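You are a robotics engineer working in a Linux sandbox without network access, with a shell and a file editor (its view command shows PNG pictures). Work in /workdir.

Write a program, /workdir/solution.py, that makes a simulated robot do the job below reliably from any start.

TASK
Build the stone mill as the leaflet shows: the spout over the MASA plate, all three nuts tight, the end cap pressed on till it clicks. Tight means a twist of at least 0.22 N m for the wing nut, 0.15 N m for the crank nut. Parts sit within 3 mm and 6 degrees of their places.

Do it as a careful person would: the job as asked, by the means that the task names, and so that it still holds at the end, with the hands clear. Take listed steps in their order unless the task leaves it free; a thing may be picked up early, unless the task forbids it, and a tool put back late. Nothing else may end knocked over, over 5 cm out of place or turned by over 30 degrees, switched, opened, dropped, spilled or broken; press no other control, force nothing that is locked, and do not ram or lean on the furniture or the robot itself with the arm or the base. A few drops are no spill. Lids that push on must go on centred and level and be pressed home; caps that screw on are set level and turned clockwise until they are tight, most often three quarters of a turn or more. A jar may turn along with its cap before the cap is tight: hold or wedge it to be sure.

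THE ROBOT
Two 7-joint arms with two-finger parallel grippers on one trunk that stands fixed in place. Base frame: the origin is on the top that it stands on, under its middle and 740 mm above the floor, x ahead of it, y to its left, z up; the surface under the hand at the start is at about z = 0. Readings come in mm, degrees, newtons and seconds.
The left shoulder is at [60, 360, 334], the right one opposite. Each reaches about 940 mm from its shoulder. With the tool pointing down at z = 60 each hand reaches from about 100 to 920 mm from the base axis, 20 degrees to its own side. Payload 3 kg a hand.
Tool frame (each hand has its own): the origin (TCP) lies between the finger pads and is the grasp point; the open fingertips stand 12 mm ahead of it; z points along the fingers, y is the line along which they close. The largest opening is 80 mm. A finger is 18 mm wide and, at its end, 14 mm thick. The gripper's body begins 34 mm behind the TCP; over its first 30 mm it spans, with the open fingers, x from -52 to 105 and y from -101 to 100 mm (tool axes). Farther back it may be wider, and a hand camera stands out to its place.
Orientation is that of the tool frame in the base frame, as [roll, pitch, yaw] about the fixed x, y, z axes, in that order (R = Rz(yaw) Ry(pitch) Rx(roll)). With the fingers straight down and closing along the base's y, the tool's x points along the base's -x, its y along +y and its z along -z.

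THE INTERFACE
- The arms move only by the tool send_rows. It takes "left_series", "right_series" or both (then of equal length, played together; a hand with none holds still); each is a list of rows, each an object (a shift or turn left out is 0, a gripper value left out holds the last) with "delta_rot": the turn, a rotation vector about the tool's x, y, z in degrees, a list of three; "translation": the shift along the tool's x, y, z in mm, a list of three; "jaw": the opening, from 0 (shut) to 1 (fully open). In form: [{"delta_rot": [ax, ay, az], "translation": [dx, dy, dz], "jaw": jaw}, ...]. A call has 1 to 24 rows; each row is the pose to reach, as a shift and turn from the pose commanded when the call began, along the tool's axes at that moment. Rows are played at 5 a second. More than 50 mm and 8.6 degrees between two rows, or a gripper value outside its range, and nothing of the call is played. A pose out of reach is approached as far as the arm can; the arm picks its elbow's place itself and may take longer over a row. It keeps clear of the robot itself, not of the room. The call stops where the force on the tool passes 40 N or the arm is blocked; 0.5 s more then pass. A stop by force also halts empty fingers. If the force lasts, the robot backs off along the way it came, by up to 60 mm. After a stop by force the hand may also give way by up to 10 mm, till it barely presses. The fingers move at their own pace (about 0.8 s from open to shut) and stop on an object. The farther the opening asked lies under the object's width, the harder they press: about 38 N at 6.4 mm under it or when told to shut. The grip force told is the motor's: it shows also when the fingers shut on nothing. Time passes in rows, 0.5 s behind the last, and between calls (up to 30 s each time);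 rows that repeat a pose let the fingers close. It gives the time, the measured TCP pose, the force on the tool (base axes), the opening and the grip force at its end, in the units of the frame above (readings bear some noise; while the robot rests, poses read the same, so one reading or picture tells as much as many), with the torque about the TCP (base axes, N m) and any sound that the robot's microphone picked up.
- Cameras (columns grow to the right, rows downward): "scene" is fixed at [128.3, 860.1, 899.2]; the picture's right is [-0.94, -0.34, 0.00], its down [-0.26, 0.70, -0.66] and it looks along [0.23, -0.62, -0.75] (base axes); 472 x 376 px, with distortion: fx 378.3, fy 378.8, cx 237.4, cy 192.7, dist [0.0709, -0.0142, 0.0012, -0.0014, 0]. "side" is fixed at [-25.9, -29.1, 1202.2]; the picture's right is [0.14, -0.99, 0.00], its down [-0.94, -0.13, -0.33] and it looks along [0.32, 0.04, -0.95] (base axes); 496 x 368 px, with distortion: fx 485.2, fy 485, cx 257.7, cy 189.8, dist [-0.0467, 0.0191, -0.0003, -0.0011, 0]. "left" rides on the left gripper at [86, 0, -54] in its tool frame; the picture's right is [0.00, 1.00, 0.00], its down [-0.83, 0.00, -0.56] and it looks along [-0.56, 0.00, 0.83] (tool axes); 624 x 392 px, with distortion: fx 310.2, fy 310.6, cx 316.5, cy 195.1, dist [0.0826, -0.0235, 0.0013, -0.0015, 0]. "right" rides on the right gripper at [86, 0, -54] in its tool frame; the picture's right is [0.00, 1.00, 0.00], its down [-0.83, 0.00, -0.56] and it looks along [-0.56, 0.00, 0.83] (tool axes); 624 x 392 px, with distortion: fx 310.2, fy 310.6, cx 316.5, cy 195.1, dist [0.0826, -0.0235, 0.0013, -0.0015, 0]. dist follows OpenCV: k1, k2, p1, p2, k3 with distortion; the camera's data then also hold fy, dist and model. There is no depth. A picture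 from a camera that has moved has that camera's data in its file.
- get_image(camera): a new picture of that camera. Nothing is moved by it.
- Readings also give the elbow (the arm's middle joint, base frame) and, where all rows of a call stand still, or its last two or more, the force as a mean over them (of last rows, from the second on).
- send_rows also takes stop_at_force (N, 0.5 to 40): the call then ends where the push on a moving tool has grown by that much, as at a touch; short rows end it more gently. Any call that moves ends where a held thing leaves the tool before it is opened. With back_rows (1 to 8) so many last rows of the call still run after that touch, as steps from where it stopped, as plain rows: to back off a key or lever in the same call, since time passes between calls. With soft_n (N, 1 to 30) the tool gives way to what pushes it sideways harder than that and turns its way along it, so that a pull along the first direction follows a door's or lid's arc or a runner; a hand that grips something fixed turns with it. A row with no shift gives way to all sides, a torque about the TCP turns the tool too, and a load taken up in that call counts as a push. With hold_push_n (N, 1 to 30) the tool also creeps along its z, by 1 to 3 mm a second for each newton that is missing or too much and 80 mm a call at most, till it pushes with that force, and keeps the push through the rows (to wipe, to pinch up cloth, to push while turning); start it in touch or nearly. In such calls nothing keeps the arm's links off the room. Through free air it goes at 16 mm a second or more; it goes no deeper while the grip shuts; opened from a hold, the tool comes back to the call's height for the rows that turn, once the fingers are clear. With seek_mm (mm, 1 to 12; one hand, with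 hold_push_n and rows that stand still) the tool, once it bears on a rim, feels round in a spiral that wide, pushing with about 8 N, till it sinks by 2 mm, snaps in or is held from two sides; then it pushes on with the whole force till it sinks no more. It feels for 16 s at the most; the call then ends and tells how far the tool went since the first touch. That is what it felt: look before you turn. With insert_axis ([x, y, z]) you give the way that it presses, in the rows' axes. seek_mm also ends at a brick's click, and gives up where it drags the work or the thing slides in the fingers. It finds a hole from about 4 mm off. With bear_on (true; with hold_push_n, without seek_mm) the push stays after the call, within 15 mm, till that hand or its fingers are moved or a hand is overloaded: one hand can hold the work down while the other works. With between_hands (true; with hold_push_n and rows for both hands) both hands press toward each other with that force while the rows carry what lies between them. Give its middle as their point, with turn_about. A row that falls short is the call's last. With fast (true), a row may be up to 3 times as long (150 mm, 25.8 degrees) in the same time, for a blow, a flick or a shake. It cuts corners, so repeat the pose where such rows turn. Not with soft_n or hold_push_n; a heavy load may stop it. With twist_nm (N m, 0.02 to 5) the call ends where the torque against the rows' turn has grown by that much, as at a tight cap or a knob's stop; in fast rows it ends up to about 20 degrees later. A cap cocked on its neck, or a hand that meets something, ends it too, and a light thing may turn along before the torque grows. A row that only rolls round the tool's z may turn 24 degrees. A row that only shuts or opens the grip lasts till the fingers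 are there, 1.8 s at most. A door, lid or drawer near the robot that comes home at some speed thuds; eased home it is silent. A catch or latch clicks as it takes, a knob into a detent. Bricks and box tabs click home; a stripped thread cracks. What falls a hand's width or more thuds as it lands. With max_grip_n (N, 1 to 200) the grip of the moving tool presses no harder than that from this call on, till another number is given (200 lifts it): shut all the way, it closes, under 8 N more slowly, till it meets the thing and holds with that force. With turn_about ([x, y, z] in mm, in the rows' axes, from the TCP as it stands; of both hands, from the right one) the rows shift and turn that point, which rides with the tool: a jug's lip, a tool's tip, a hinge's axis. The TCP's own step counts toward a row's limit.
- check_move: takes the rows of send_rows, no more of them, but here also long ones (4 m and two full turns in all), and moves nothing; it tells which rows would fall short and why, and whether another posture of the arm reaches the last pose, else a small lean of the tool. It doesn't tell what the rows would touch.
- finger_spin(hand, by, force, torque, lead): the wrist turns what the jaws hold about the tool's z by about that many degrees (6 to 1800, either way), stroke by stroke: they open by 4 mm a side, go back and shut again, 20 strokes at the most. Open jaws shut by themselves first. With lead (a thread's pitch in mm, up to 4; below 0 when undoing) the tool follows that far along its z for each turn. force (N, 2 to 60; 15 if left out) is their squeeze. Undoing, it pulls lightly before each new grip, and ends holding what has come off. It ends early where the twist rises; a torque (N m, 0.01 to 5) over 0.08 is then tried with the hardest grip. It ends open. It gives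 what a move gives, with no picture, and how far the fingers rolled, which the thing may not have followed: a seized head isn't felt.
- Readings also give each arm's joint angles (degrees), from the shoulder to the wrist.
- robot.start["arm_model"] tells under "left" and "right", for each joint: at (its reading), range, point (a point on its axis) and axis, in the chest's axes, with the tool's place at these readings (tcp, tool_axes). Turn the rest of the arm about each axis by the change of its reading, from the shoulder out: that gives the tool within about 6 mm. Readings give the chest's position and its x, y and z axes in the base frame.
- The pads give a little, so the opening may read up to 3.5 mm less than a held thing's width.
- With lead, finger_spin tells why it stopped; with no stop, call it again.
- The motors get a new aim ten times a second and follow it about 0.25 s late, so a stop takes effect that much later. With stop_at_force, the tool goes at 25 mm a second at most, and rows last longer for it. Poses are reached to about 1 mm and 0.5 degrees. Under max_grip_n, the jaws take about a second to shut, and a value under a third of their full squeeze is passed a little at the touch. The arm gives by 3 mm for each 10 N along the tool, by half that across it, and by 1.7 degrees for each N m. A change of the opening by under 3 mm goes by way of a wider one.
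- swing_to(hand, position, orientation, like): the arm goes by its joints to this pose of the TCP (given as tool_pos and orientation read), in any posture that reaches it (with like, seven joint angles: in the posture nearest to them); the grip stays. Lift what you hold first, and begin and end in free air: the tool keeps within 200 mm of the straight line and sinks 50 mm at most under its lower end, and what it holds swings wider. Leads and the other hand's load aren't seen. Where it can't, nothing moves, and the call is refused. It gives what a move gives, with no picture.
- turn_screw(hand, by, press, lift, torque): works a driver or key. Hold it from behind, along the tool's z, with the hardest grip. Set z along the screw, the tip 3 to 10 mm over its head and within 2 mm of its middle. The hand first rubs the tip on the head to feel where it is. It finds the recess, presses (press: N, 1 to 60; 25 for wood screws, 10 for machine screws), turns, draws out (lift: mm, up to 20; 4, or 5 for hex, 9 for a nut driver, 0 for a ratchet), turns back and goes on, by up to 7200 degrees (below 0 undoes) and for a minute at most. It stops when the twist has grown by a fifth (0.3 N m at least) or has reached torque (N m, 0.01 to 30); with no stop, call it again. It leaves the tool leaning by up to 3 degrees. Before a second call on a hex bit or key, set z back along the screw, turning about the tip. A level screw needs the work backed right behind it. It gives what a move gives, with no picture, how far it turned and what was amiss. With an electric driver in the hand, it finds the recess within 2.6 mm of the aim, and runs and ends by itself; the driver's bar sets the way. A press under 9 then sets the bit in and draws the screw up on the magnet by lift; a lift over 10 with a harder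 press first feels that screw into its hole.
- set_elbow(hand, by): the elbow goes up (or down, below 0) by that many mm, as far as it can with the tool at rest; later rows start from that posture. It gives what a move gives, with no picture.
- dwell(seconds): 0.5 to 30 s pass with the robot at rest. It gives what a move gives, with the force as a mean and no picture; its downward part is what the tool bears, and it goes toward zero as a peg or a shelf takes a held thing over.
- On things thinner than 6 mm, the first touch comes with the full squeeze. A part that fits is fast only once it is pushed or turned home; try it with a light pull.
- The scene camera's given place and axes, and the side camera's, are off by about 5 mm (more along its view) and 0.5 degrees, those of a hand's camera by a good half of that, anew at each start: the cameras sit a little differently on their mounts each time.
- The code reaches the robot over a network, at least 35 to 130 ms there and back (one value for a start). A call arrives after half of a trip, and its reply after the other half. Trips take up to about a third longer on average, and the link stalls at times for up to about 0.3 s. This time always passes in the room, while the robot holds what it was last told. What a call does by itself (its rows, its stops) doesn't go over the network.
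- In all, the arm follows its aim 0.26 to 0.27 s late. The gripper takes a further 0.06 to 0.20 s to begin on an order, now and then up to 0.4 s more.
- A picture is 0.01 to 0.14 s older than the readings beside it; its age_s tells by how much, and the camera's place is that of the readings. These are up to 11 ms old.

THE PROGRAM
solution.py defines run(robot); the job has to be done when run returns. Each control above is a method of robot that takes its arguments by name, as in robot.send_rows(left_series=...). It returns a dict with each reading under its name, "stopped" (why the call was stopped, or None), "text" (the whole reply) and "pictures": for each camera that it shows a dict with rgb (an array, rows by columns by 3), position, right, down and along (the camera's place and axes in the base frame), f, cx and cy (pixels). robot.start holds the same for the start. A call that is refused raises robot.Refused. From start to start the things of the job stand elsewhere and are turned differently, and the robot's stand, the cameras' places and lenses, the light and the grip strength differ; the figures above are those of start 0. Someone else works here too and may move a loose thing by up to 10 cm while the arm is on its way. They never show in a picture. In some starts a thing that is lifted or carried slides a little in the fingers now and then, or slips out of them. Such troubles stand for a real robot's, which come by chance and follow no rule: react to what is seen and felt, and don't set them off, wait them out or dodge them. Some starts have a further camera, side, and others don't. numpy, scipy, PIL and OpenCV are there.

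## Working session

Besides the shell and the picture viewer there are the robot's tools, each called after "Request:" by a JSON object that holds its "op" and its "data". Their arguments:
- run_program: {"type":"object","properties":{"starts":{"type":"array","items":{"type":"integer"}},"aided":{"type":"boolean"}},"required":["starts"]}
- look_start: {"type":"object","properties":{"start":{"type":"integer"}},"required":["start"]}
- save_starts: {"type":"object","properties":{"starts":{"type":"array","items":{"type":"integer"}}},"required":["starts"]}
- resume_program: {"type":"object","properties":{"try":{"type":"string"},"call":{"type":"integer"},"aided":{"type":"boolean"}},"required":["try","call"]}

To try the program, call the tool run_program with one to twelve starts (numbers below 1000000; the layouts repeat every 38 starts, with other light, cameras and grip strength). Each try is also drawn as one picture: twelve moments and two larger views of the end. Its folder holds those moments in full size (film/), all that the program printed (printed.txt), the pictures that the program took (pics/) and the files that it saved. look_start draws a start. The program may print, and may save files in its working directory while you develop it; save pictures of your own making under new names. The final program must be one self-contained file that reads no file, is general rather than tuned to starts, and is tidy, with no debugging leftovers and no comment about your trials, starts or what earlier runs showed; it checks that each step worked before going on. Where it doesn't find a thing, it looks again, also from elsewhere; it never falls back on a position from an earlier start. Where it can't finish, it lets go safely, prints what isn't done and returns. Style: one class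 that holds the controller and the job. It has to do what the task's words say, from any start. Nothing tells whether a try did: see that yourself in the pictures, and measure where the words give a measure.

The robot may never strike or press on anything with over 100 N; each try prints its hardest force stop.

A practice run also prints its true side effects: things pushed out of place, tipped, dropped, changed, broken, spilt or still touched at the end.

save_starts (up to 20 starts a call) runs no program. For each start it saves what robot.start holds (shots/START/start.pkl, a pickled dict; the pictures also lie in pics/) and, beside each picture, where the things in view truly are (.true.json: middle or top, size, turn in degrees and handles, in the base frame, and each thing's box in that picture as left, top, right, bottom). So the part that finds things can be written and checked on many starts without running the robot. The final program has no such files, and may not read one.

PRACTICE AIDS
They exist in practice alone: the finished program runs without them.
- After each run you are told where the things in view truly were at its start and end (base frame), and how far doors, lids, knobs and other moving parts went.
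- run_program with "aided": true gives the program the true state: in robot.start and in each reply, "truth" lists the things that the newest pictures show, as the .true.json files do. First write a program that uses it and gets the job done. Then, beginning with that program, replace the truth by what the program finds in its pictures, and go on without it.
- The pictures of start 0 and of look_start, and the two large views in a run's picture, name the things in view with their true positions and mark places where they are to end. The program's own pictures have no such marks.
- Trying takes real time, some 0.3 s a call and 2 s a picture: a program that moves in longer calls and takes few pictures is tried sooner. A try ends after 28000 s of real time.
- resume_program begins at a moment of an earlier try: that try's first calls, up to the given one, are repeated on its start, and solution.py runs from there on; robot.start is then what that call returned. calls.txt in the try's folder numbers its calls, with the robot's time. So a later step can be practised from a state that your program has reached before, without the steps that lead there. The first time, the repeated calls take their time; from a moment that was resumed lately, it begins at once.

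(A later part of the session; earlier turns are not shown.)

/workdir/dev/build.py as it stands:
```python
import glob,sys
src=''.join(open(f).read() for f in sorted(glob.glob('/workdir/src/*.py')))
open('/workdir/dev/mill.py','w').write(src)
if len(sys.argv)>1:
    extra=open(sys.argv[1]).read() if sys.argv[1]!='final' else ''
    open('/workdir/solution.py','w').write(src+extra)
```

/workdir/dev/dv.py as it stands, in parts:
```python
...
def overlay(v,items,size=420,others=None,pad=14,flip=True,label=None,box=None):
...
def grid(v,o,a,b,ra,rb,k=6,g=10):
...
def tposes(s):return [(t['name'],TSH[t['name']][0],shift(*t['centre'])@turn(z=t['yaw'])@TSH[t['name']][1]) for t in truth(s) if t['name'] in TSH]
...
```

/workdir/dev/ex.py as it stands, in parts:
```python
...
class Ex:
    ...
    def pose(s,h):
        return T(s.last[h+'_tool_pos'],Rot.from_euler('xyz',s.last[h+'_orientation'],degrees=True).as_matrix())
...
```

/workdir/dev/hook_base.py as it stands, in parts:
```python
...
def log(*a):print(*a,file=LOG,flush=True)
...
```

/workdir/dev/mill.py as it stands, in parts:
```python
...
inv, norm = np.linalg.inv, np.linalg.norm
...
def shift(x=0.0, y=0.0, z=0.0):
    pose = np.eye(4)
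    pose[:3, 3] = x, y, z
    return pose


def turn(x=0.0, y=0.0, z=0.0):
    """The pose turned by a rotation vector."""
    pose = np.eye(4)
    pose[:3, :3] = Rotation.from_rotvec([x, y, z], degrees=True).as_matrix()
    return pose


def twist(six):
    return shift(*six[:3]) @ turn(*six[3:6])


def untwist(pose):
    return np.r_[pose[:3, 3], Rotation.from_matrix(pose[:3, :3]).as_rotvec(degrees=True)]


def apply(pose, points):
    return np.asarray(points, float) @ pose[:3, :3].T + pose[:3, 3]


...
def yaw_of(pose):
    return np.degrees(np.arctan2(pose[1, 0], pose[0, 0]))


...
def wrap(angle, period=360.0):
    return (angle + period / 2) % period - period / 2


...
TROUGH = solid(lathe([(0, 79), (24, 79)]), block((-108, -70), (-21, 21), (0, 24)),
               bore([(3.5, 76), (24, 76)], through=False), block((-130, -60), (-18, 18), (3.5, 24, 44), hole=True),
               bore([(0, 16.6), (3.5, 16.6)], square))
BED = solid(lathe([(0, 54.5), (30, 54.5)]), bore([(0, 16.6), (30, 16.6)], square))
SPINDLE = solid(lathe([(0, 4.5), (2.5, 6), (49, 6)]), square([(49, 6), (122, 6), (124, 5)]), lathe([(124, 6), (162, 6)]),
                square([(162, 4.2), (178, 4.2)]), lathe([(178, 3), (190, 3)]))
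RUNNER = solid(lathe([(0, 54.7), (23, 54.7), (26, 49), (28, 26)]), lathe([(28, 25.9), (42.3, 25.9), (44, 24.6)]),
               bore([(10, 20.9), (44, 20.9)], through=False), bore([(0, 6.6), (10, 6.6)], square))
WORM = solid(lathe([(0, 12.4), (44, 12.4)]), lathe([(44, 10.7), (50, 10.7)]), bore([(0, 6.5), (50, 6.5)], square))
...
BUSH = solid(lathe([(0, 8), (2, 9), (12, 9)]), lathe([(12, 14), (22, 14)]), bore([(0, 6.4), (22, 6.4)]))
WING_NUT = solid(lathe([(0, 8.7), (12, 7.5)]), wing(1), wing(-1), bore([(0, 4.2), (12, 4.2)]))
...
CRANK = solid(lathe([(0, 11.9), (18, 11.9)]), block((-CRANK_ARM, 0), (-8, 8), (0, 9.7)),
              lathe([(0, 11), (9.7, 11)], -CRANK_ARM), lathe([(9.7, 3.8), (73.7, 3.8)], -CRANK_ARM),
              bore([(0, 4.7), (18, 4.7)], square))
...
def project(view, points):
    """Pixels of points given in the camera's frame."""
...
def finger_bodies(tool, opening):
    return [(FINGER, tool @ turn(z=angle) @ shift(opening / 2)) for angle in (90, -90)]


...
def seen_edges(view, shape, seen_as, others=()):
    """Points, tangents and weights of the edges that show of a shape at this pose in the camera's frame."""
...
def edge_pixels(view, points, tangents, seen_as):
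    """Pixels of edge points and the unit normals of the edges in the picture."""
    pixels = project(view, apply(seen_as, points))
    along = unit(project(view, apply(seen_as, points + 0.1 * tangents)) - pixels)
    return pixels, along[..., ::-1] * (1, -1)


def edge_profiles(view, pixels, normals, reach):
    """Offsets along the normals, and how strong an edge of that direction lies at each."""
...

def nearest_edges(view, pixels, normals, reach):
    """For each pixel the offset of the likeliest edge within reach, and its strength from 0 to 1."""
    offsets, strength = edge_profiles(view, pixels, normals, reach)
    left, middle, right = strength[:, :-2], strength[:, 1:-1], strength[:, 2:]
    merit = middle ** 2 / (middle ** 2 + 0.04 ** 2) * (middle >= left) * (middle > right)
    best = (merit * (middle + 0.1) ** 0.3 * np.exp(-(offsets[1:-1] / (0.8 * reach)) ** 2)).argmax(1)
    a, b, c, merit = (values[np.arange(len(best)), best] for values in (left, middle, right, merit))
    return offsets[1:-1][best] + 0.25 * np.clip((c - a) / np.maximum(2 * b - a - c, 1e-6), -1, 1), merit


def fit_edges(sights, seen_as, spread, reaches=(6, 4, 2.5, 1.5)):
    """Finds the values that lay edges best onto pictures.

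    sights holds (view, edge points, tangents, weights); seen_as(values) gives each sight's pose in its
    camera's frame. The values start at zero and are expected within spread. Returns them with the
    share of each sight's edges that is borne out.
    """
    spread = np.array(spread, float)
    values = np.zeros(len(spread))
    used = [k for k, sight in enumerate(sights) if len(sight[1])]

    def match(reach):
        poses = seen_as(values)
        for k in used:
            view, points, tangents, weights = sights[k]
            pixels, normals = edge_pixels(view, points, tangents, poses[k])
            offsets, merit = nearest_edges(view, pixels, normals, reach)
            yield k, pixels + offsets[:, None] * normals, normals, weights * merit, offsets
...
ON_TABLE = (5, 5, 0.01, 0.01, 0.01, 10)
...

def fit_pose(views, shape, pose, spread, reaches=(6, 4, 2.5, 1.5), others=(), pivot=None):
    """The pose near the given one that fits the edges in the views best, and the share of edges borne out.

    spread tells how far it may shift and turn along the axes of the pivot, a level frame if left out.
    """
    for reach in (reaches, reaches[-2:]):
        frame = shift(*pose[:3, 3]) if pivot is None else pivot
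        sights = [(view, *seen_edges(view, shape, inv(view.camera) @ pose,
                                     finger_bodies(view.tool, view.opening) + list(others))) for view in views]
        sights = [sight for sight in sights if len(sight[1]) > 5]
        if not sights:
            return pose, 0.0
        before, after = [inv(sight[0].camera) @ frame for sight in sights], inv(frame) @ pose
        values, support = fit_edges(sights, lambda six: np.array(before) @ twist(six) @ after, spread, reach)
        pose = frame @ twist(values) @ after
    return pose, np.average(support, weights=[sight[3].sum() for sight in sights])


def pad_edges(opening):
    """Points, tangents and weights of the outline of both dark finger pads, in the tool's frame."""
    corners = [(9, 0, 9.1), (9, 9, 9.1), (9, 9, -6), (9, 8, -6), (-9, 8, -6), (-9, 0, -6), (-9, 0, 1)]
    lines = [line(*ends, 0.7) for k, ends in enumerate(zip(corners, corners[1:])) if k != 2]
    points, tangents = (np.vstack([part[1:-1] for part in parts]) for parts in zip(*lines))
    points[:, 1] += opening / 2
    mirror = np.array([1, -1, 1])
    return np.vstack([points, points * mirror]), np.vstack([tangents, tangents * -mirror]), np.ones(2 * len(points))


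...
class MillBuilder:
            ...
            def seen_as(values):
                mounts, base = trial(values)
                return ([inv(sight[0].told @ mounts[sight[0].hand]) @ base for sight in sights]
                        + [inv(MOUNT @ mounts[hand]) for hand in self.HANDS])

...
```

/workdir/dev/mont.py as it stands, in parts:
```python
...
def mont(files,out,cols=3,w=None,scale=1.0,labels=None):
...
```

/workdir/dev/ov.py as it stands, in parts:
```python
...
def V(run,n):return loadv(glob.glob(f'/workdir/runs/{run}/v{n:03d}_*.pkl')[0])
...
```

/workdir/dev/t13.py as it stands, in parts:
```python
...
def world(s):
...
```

View /workdir/v/a.png

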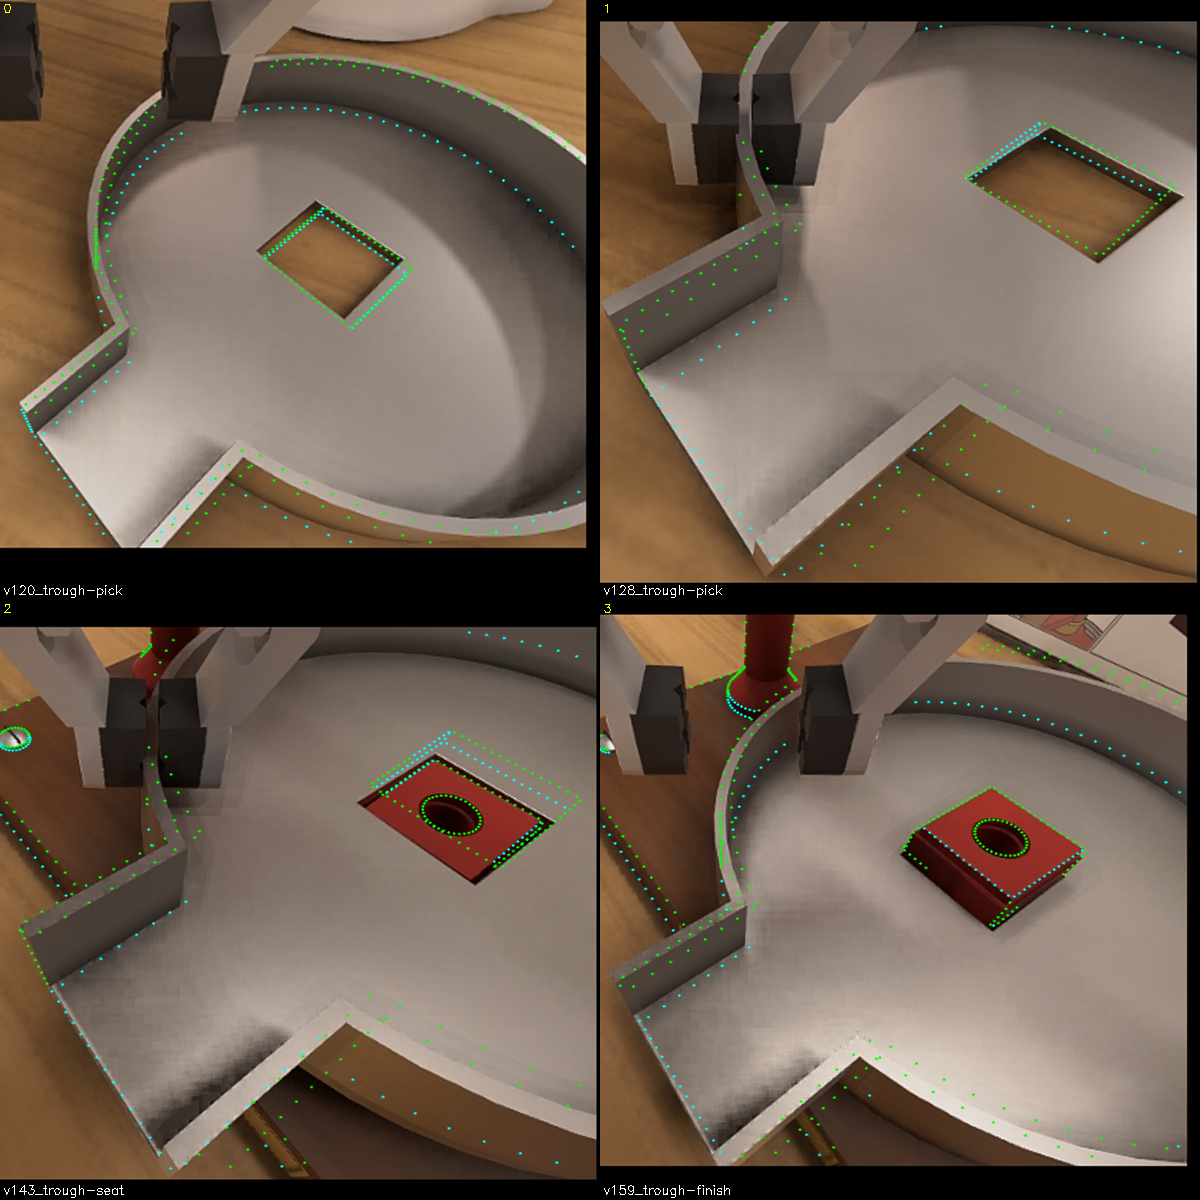

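```bash
cd /workdir/dev; cat > t21.py <<'E'
from ov import *
T={n:P for n,s,P in tposes(1)};P=T['masa trough']
vs=[V('013_start1',n) for n in(34,120,128)]
print(untwist(inv(P)@vs[0].world['trough'][0]),untwist(inv(P)@vs[1].world['trough'][0]),untwist(inv(P)@vs[2].world['trough'][0]))
for v in vs:
    Q,s=fit_pose([v],TROUGH,P,ON_TABLE,(9,5,2.5,1.5));print(untwist(inv(P)@Q),s)
mont([overlay(v,[(TROUGH,P)],600) for v in vs],'/workdir/v/a.png',2)
E
python3 t21.py
```

```text
[-1.41 -1.3   0.   -0.    0.   -0.12] [-0.78 -2.39  0.   -0.    0.   -0.59] [-0.39  1.69  0.   -0.   -0.    2.65]
[-0.83  1.6  -0.    0.    0.    1.81] 0.5076001831673649
[-1.18  1.05  0.    0.   -0.    0.49] 0.5399180852631965
[-1.73 -0.36 -0.    0.   -0.    0.44] 0.33443800482348734
```

View /workdir/v/a.png

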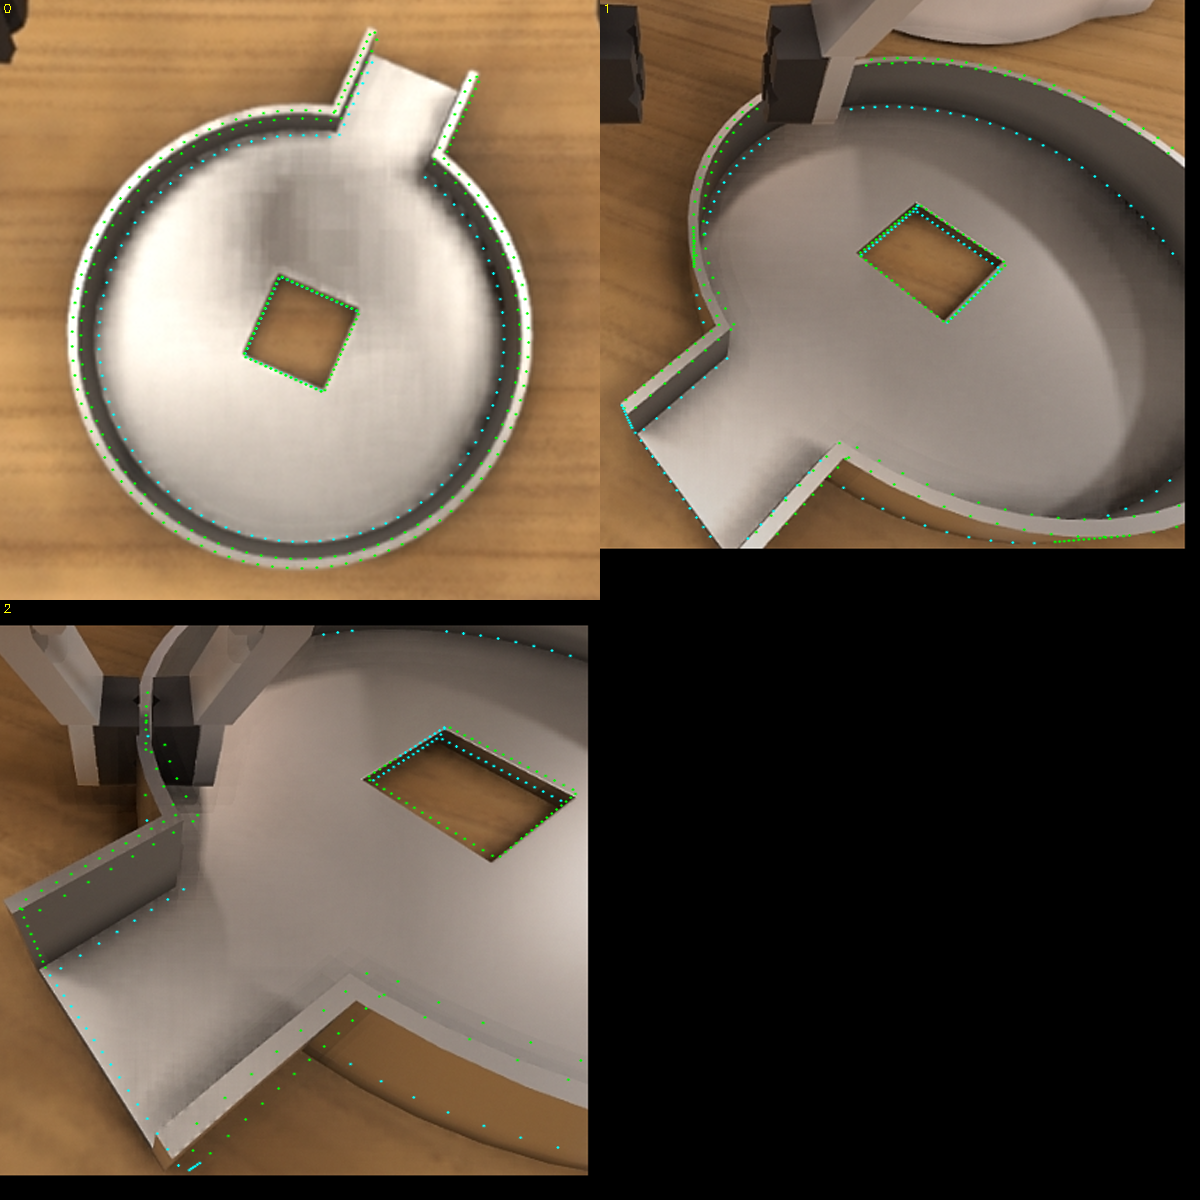

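```bash
cd /workdir; python3 - <<'E'
s=open('src/d_vision.py').read()
old=s[s.index("def nearest_edges"):s.index("def fit_edges")]
new='''def edge_merits(view, pixels, normals, reach):
    """Offsets along the normals, how surely an edge lies at each (0 to 1), and the profiles that tell so."""
    offsets, strength = edge_profiles(view, pixels, normals, reach)
    left, middle, right = strength[:, :-2], strength[:, 1:-1], strength[:, 2:]
    merit = middle ** 2 / (middle ** 2 + 0.04 ** 2) * (middle >= left) * (middle > right)
    return offsets[1:-1], merit, (left, middle, right)


def nearest_edges(view, pixels, normals, reach):
    """For each pixel the offset of the likeliest edge within reach, and its strength from 0 to 1."""
    offsets, merit, profiles = edge_merits(view, pixels, normals, reach)
    best = (merit * (profiles[1] + 0.1) ** 0.3 * np.exp(-(offsets / (0.8 * reach)) ** 2)).argmax(1)
    a, b, c, merit = (values[np.arange(len(best)), best] for values in (*profiles, merit))
    return offsets[best] + 0.25 * np.clip((c - a) / np.maximum(2 * b - a - c, 1e-6), -1, 1), merit


def search_edges(sights, seen_as, spread):
    """The values, anywhere within the spread, that lay the most edges onto edges: a narrowing random search."""
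    random, skip = np.random.default_rng(0), sum(len(sight[1]) for sight in sights) // 400 + 1
    sights = [(view, *(part[::skip] for part in edges)) for view, *edges in sights]
    poses = [seen_as(0.01 * step) for step in np.vstack([0 * spread, np.diag(spread)])]
    lines = [edge_pixels(view, points, tangents, pose) for (view, points, tangents, _), pose in zip(sights, poses[0])]
    slopes = np.hstack([[100 * ((project(sight[0], apply(moved[k], sight[1])) - pixels) * normals).sum(1) for moved in poses[1:]]
                        for k, (sight, (pixels, normals)) in enumerate(zip(sights, lines))]).astype(np.float32)
    reach = int(np.clip(2.5 * np.percentile(norm(slopes, axis=0), 80), 3, 40))
    merits = [edge_merits(sight[0], *line, reach) for sight, line in zip(sights, lines)]
    merit = np.vstack([m * np.minimum(profiles[1] / 0.25, 1) ** 0.3 for _, m, profiles in merits])
    weights, middle = np.concatenate([sight[3] for sight in sights]), merit.shape[1] // 2
    shape = np.linalg.eigh(slopes ** 1 * weights @ slopes.T / weights.sum())
    best, step = np.zeros((1, len(spread))), 1e3
    for blur in np.geomspace(max(reach / 9, 1.2), 0.8, 4):
        bell = np.exp(-(np.arange(-int(4 * blur), int(4 * blur) + 1) / (2 * blur)) ** 2)
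        near = np.exp(ndimage.grey_dilation(np.log(merit + 1e-3), structure=np.log(bell)[None], mode="constant", cval=-7))
        near = np.pad(near * weights[:, None] / weights.sum(), ((0, 0), (1, 1)))
        sizes = np.minimum(1.1, step / np.sqrt(np.maximum(shape[0], 1e-9)))
        trials = np.vstack([best, best[random.integers(len(best), size=1500)]
                            + random.normal(size=(1500, len(spread))) * sizes @ shape[1].T])
        cells = np.clip(2 * (trials.astype(np.float32) @ slopes) + middle + 1.5, 0, near.shape[1] - 1).astype(np.int32)
        scores = near.ravel()[cells + near.shape[1] * np.arange(len(near))].sum(1) - (trials ** 2).sum(1) / 100
        best, step = trials[np.argsort(-scores)[:20]], 0.7 * blur
    return best[0] * spread


'''.replace("slopes ** 1 * weights","slopes * weights")
s=s.replace(old,new)
open('src/d_vision.py','w').write(s)
s=open('src/e_find.py').read()
old=s[s.index("def fit_pose"):s.index("def pad_edges")]
new='''def fit_pose(views, shape, pose, spread, others=(), pivot=None, searches=2):
    """The pose near the given one that fits the edges in the views best, and the share of edges borne out.

    spread tells how far it may shift and turn along the axes of the pivot, a level frame if left out.
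    """
    frame, spread = shift(*pose[:3, 3]) if pivot is None else pivot, np.array(spread, float)
    before, after, values = np.array([inv(view.camera) @ frame for view in views]), inv(frame) @ pose, np.zeros(6)
    for stage in range(searches + 1):
        sights = [(view, *seen_edges(view, shape, ahead @ twist(values) @ after, finger_bodies(view.tool, view.opening) + list(others)))
                  for view, ahead in zip(views, before)]
        shown = [k for k, sight in enumerate(sights) if len(sight[1]) > 5]
        if not shown:
            return pose, 0.0
        sights = [sights[k] for k in shown]
        if stage < searches:
            values = values + search_edges(sights, lambda six: before[shown] @ twist(values + six) @ after, spread / 2 ** stage)
    values, support = fit_edges(sights, lambda six: before[shown] @ twist(six) @ after, spread, (2.5, 1.5), values)
    return frame @ twist(values) @ after, np.average(support, weights=[sight[3].sum() for sight in sights])


'''
open('src/e_find.py','w').write(s.replace(old,new))
s=open('src/d_vision.py').read()
s=s.replace("def fit_edges(sights, seen_as, spread, reaches=(6, 4, 2.5, 1.5)):","def fit_edges(sights, seen_as, spread, reaches, start=0.0):")
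s=s.replace("values = np.zeros(len(spread))\n    used","values = np.zeros(len(spread)) + start\n    used")
s=s.replace("The values start at zero and are expected within spread.","The values are expected within spread of zero.")
open('src/d_vision.py','w').write(s)
E
cp dev/mill.py dev/mill_old.py; python3 dev/build.py; cd dev; cat > t21.py <<'E'
from ov import *
import mill_old
T={n:P for n,s,P in tposes(1)};P=T['masa trough']
rg=np.random.default_rng(1)
for n,tn,sh in((34,'masa trough',TROUGH),(120,'masa trough',TROUGH),(128,'masa trough',TROUGH),(37,'bed stone',BED),(168,'bed stone',BED),(176,'bed stone',BED),(251,'runner stone',RUNNER),(259,'runner stone',RUNNER),(82,'mill spindle',SPINDLE),(90,'mill spindle',SPINDLE),(43,'wing nut',WING_NUT),(56,'mill crank',CRANK),(40,'feed worm',WORM),(58,'bearing bush',BUSH)):
    v=V('013_start1',n);P=T[tn];R=[];O=[];t=time.time()
    if tn=='wing nut':P=v.world['second wing nut'][0]
    seeds=[shift(*rg.normal(0,2.5,2))@shift(*P[:3,3])@turn(z=rg.normal(0,3))@shift(*-P[:3,3])@P for k in range(10)]
    for S in seeds:
        Q,s=fit_pose([v],sh,S,(3,3,.01,.01,.01,4));R.append(np.r_[(Q-P)[:2,3],wrap(yaw_of(Q)-yaw_of(P)),s])
    t=time.time()-t
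    for S in seeds:
        Q,s=mill_old.fit_pose([v],sh,S,ON_TABLE,(9,5,2.5,1.5));O.append(np.r_[(Q-P)[:2,3],wrap(yaw_of(Q)-yaw_of(P)),s])
    print(n,tn,np.median(R,0),np.ptp(R,axis=0),f'{t/10:.2f}s','old',np.median(O,0),np.ptp(O,axis=0))
E
export OMP_NUM_THREADS=1 OPENBLAS_NUM_THREADS=1; python3 t21.py
```

```text
34 masa trough [0.83 0.35 0.3  0.49] [4.2  3.98 2.44 0.06] 0.14s old [-0.33  0.9   0.43  0.46] [3.26 4.   3.69 0.1 ]
120 masa trough [-0.35 -1.    0.5   0.57] [0.11 0.06 0.02 0.01] 0.21s old [ 0.64 -1.45 -1.15  0.41] [3.14 0.81 6.94 0.25]
128 masa trough [ 1.54 -0.49 -1.16  0.6 ] [0.05 0.04 0.01 0.  ] 0.18s old [ 1.74 -0.44 -1.16  0.33] [6.02 3.28 4.5  0.41]
37 bed stone [ 0.62  1.04 -0.71  0.5 ] [0.89 1.15 8.55 0.17] 0.11s old [ 0.79  1.13 -0.46  0.54] [0.21 0.33 0.41 0.01]
168 bed stone [-0.19  0.76 -1.43  0.39] [1.95 0.83 6.71 0.04] 0.12s old [ 0.82  1.17 -0.97  0.37] [0.03 0.01 0.14 0.01]
176 bed stone [ 0.46  0.2  -0.4   0.36] [ 1.86  1.21 11.66  0.1 ] 0.11s old [ 0.16  0.55 -0.58  0.33] [8.05 4.33 4.63 0.18]
251 runner stone [-0.4  -1.11 -0.87  0.7 ] [ 0.07  0.07 10.21  0.03] 0.29s old [-0.39 -1.12 -1.8   0.47] [ 8.57  6.78 12.89  0.51]
259 runner stone [-0.54 -1.07 -1.37  0.69] [0.02 0.01 7.65 0.02] 0.21s old [-0.54 -1.07 -2.33  0.7 ] [0.   0.01 3.4  0.01]
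82 mill spindle [-0.17  2.44 65.55  0.65] [  1.     7.8  145.06   0.1 ] 0.15s old [-0.18  2.54  0.66  0.28] [ 10.37   6.84 285.43   0.53]
90 mill spindle [ 0.23  1.09 -0.85  0.26] [  9.58   5.51 203.78   0.32] 0.25s old [ 0.15  2.5  -5.77  0.07] [ 11.98   6.18 185.51   0.19]
43 wing nut [ 0.17 -0.07  0.45  0.58] [0.41 0.61 3.94 0.07] 0.12s old [0.38 0.08 1.52 0.6 ] [3.46 2.05 1.01 0.32]
56 mill crank [ 0.84  0.47 -0.91  0.67] [0.22 0.11 0.29 0.01] 0.23s old [ 0.89  0.46 -0.97  0.67] [0.01 0.01 0.01 0.01]
40 feed worm [0.27 1.37 0.01 0.58] [0.2  0.31 7.39 0.05] 0.12s old [ 0.21  1.37 -0.13  0.59] [0.65 3.82 4.68 0.18]
58 bearing bush [ 1.72  0.79 -1.32  0.7 ] [0.28 0.18 9.41 0.03] 0.15s old [ 1.75  0.79 -1.15  0.7 ] [0.03 0.02 9.23 0.02]
```

```bash
cd /workdir/dev; cat > t22.py <<'E'
from ov import *
T={n:P for n,s,P in tposes(1)};ims=[]
for n,tn,sh in((168,'bed stone',BED),(176,'bed stone',BED),(251,'runner stone',RUNNER),(259,'runner stone',RUNNER),(211,'spindle',SPINDLE),(219,'spindle',SPINDLE)):
    v=V('013_start1',n);P=T[tn] if tn in T else v.world[tn][0]
    Q,s=fit_pose([v],sh,P,(2,2,.01,.01,.01,2));print(n,s,untwist(inv(P)@Q))
    ims.append(overlay(v,[(sh,Q)],560))
mont(ims,'/workdir/v/a.png',3)
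E
python3 t22.py
```

```text
168 0.38323525706883455 [-0.37 -1.34  0.   -0.    0.    0.36]
176 0.40246727552988354 [ 0.07  0.09 -0.    0.    0.   -0.39]
251 0.7033212778878627 [ 1.18 -0.04  0.   -0.    0.   -0.12]
259 0.7069961381816438 [ 1.18 -0.19  0.   -0.    0.   -0.07]
211 0.5850314387318076 [ 0.   -0.55  1.37 -0.07 -0.   -0.  ]
219 0.6564206327069807 [ 0.   -0.2   0.13  0.12  0.    0.  ]
```

View /workdir/v/a.png

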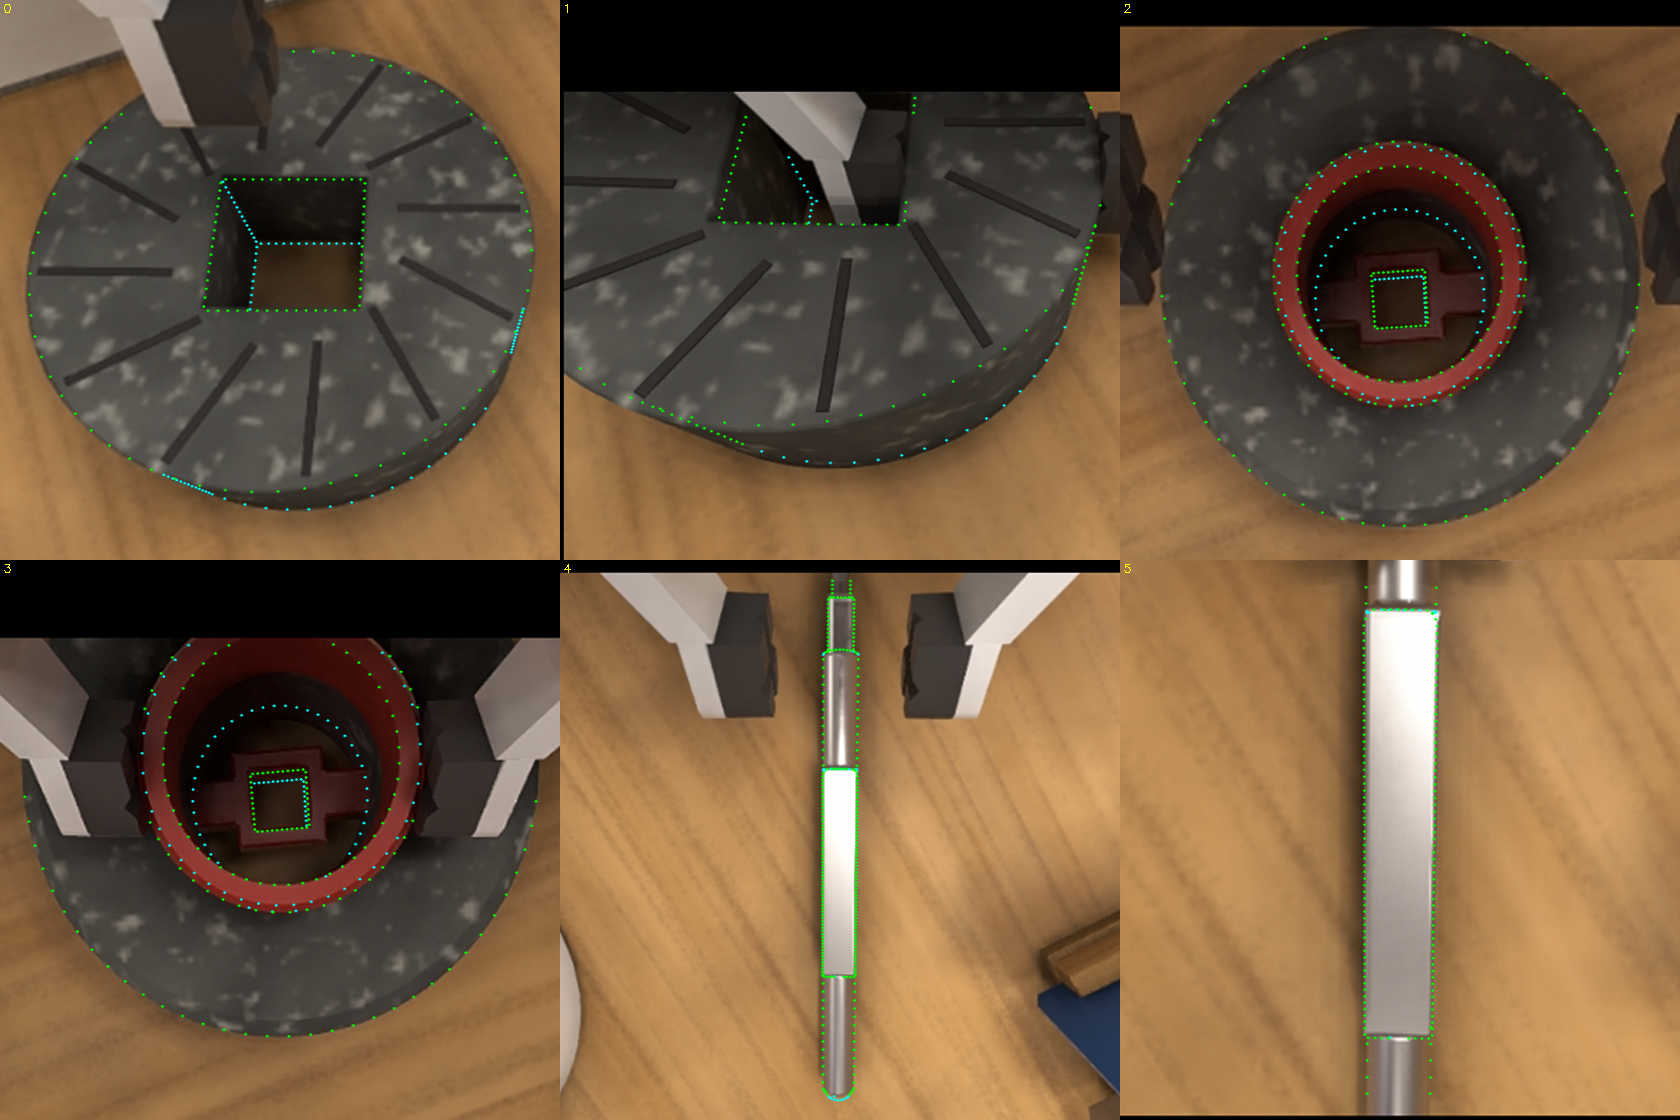

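```bash
cd /workdir/dev; cat > t23.py <<'E'
from ov import *
v=V('013_start1',211);P=v.world['spindle'][0];Q,s=fit_pose([v],SPINDLE,P,(2,2,.01,.01,.01,2))
a=Q[:3,2];b=np.cross((0,0,1),a)
ims=[grid(v,Q[:3,3],a,b,r,(-10,10),14,5) for r in((-6,100),(95,201))]
v=V('013_start1',82);P=v.world['spindle'][0];Q,s=fit_pose([v],SPINDLE,P,(2,2,.01,.01,.01,2))
a=Q[:3,2];b=np.cross((0,0,1),a)
ims+=[grid(v,Q[:3,3],a,b,r,(-10,10),14,5) for r in((-6,100),(95,201))]
cv2.imwrite('/workdir/v/a.png',np.vstack(ims))
E
python3 t23.py; python3 ov.py 013_start1 228 234 245 264 270 288 full s=780 c=2; mv ../v/a.png ../v/b.png; python3 t23.py
```

```text
(no output)
```

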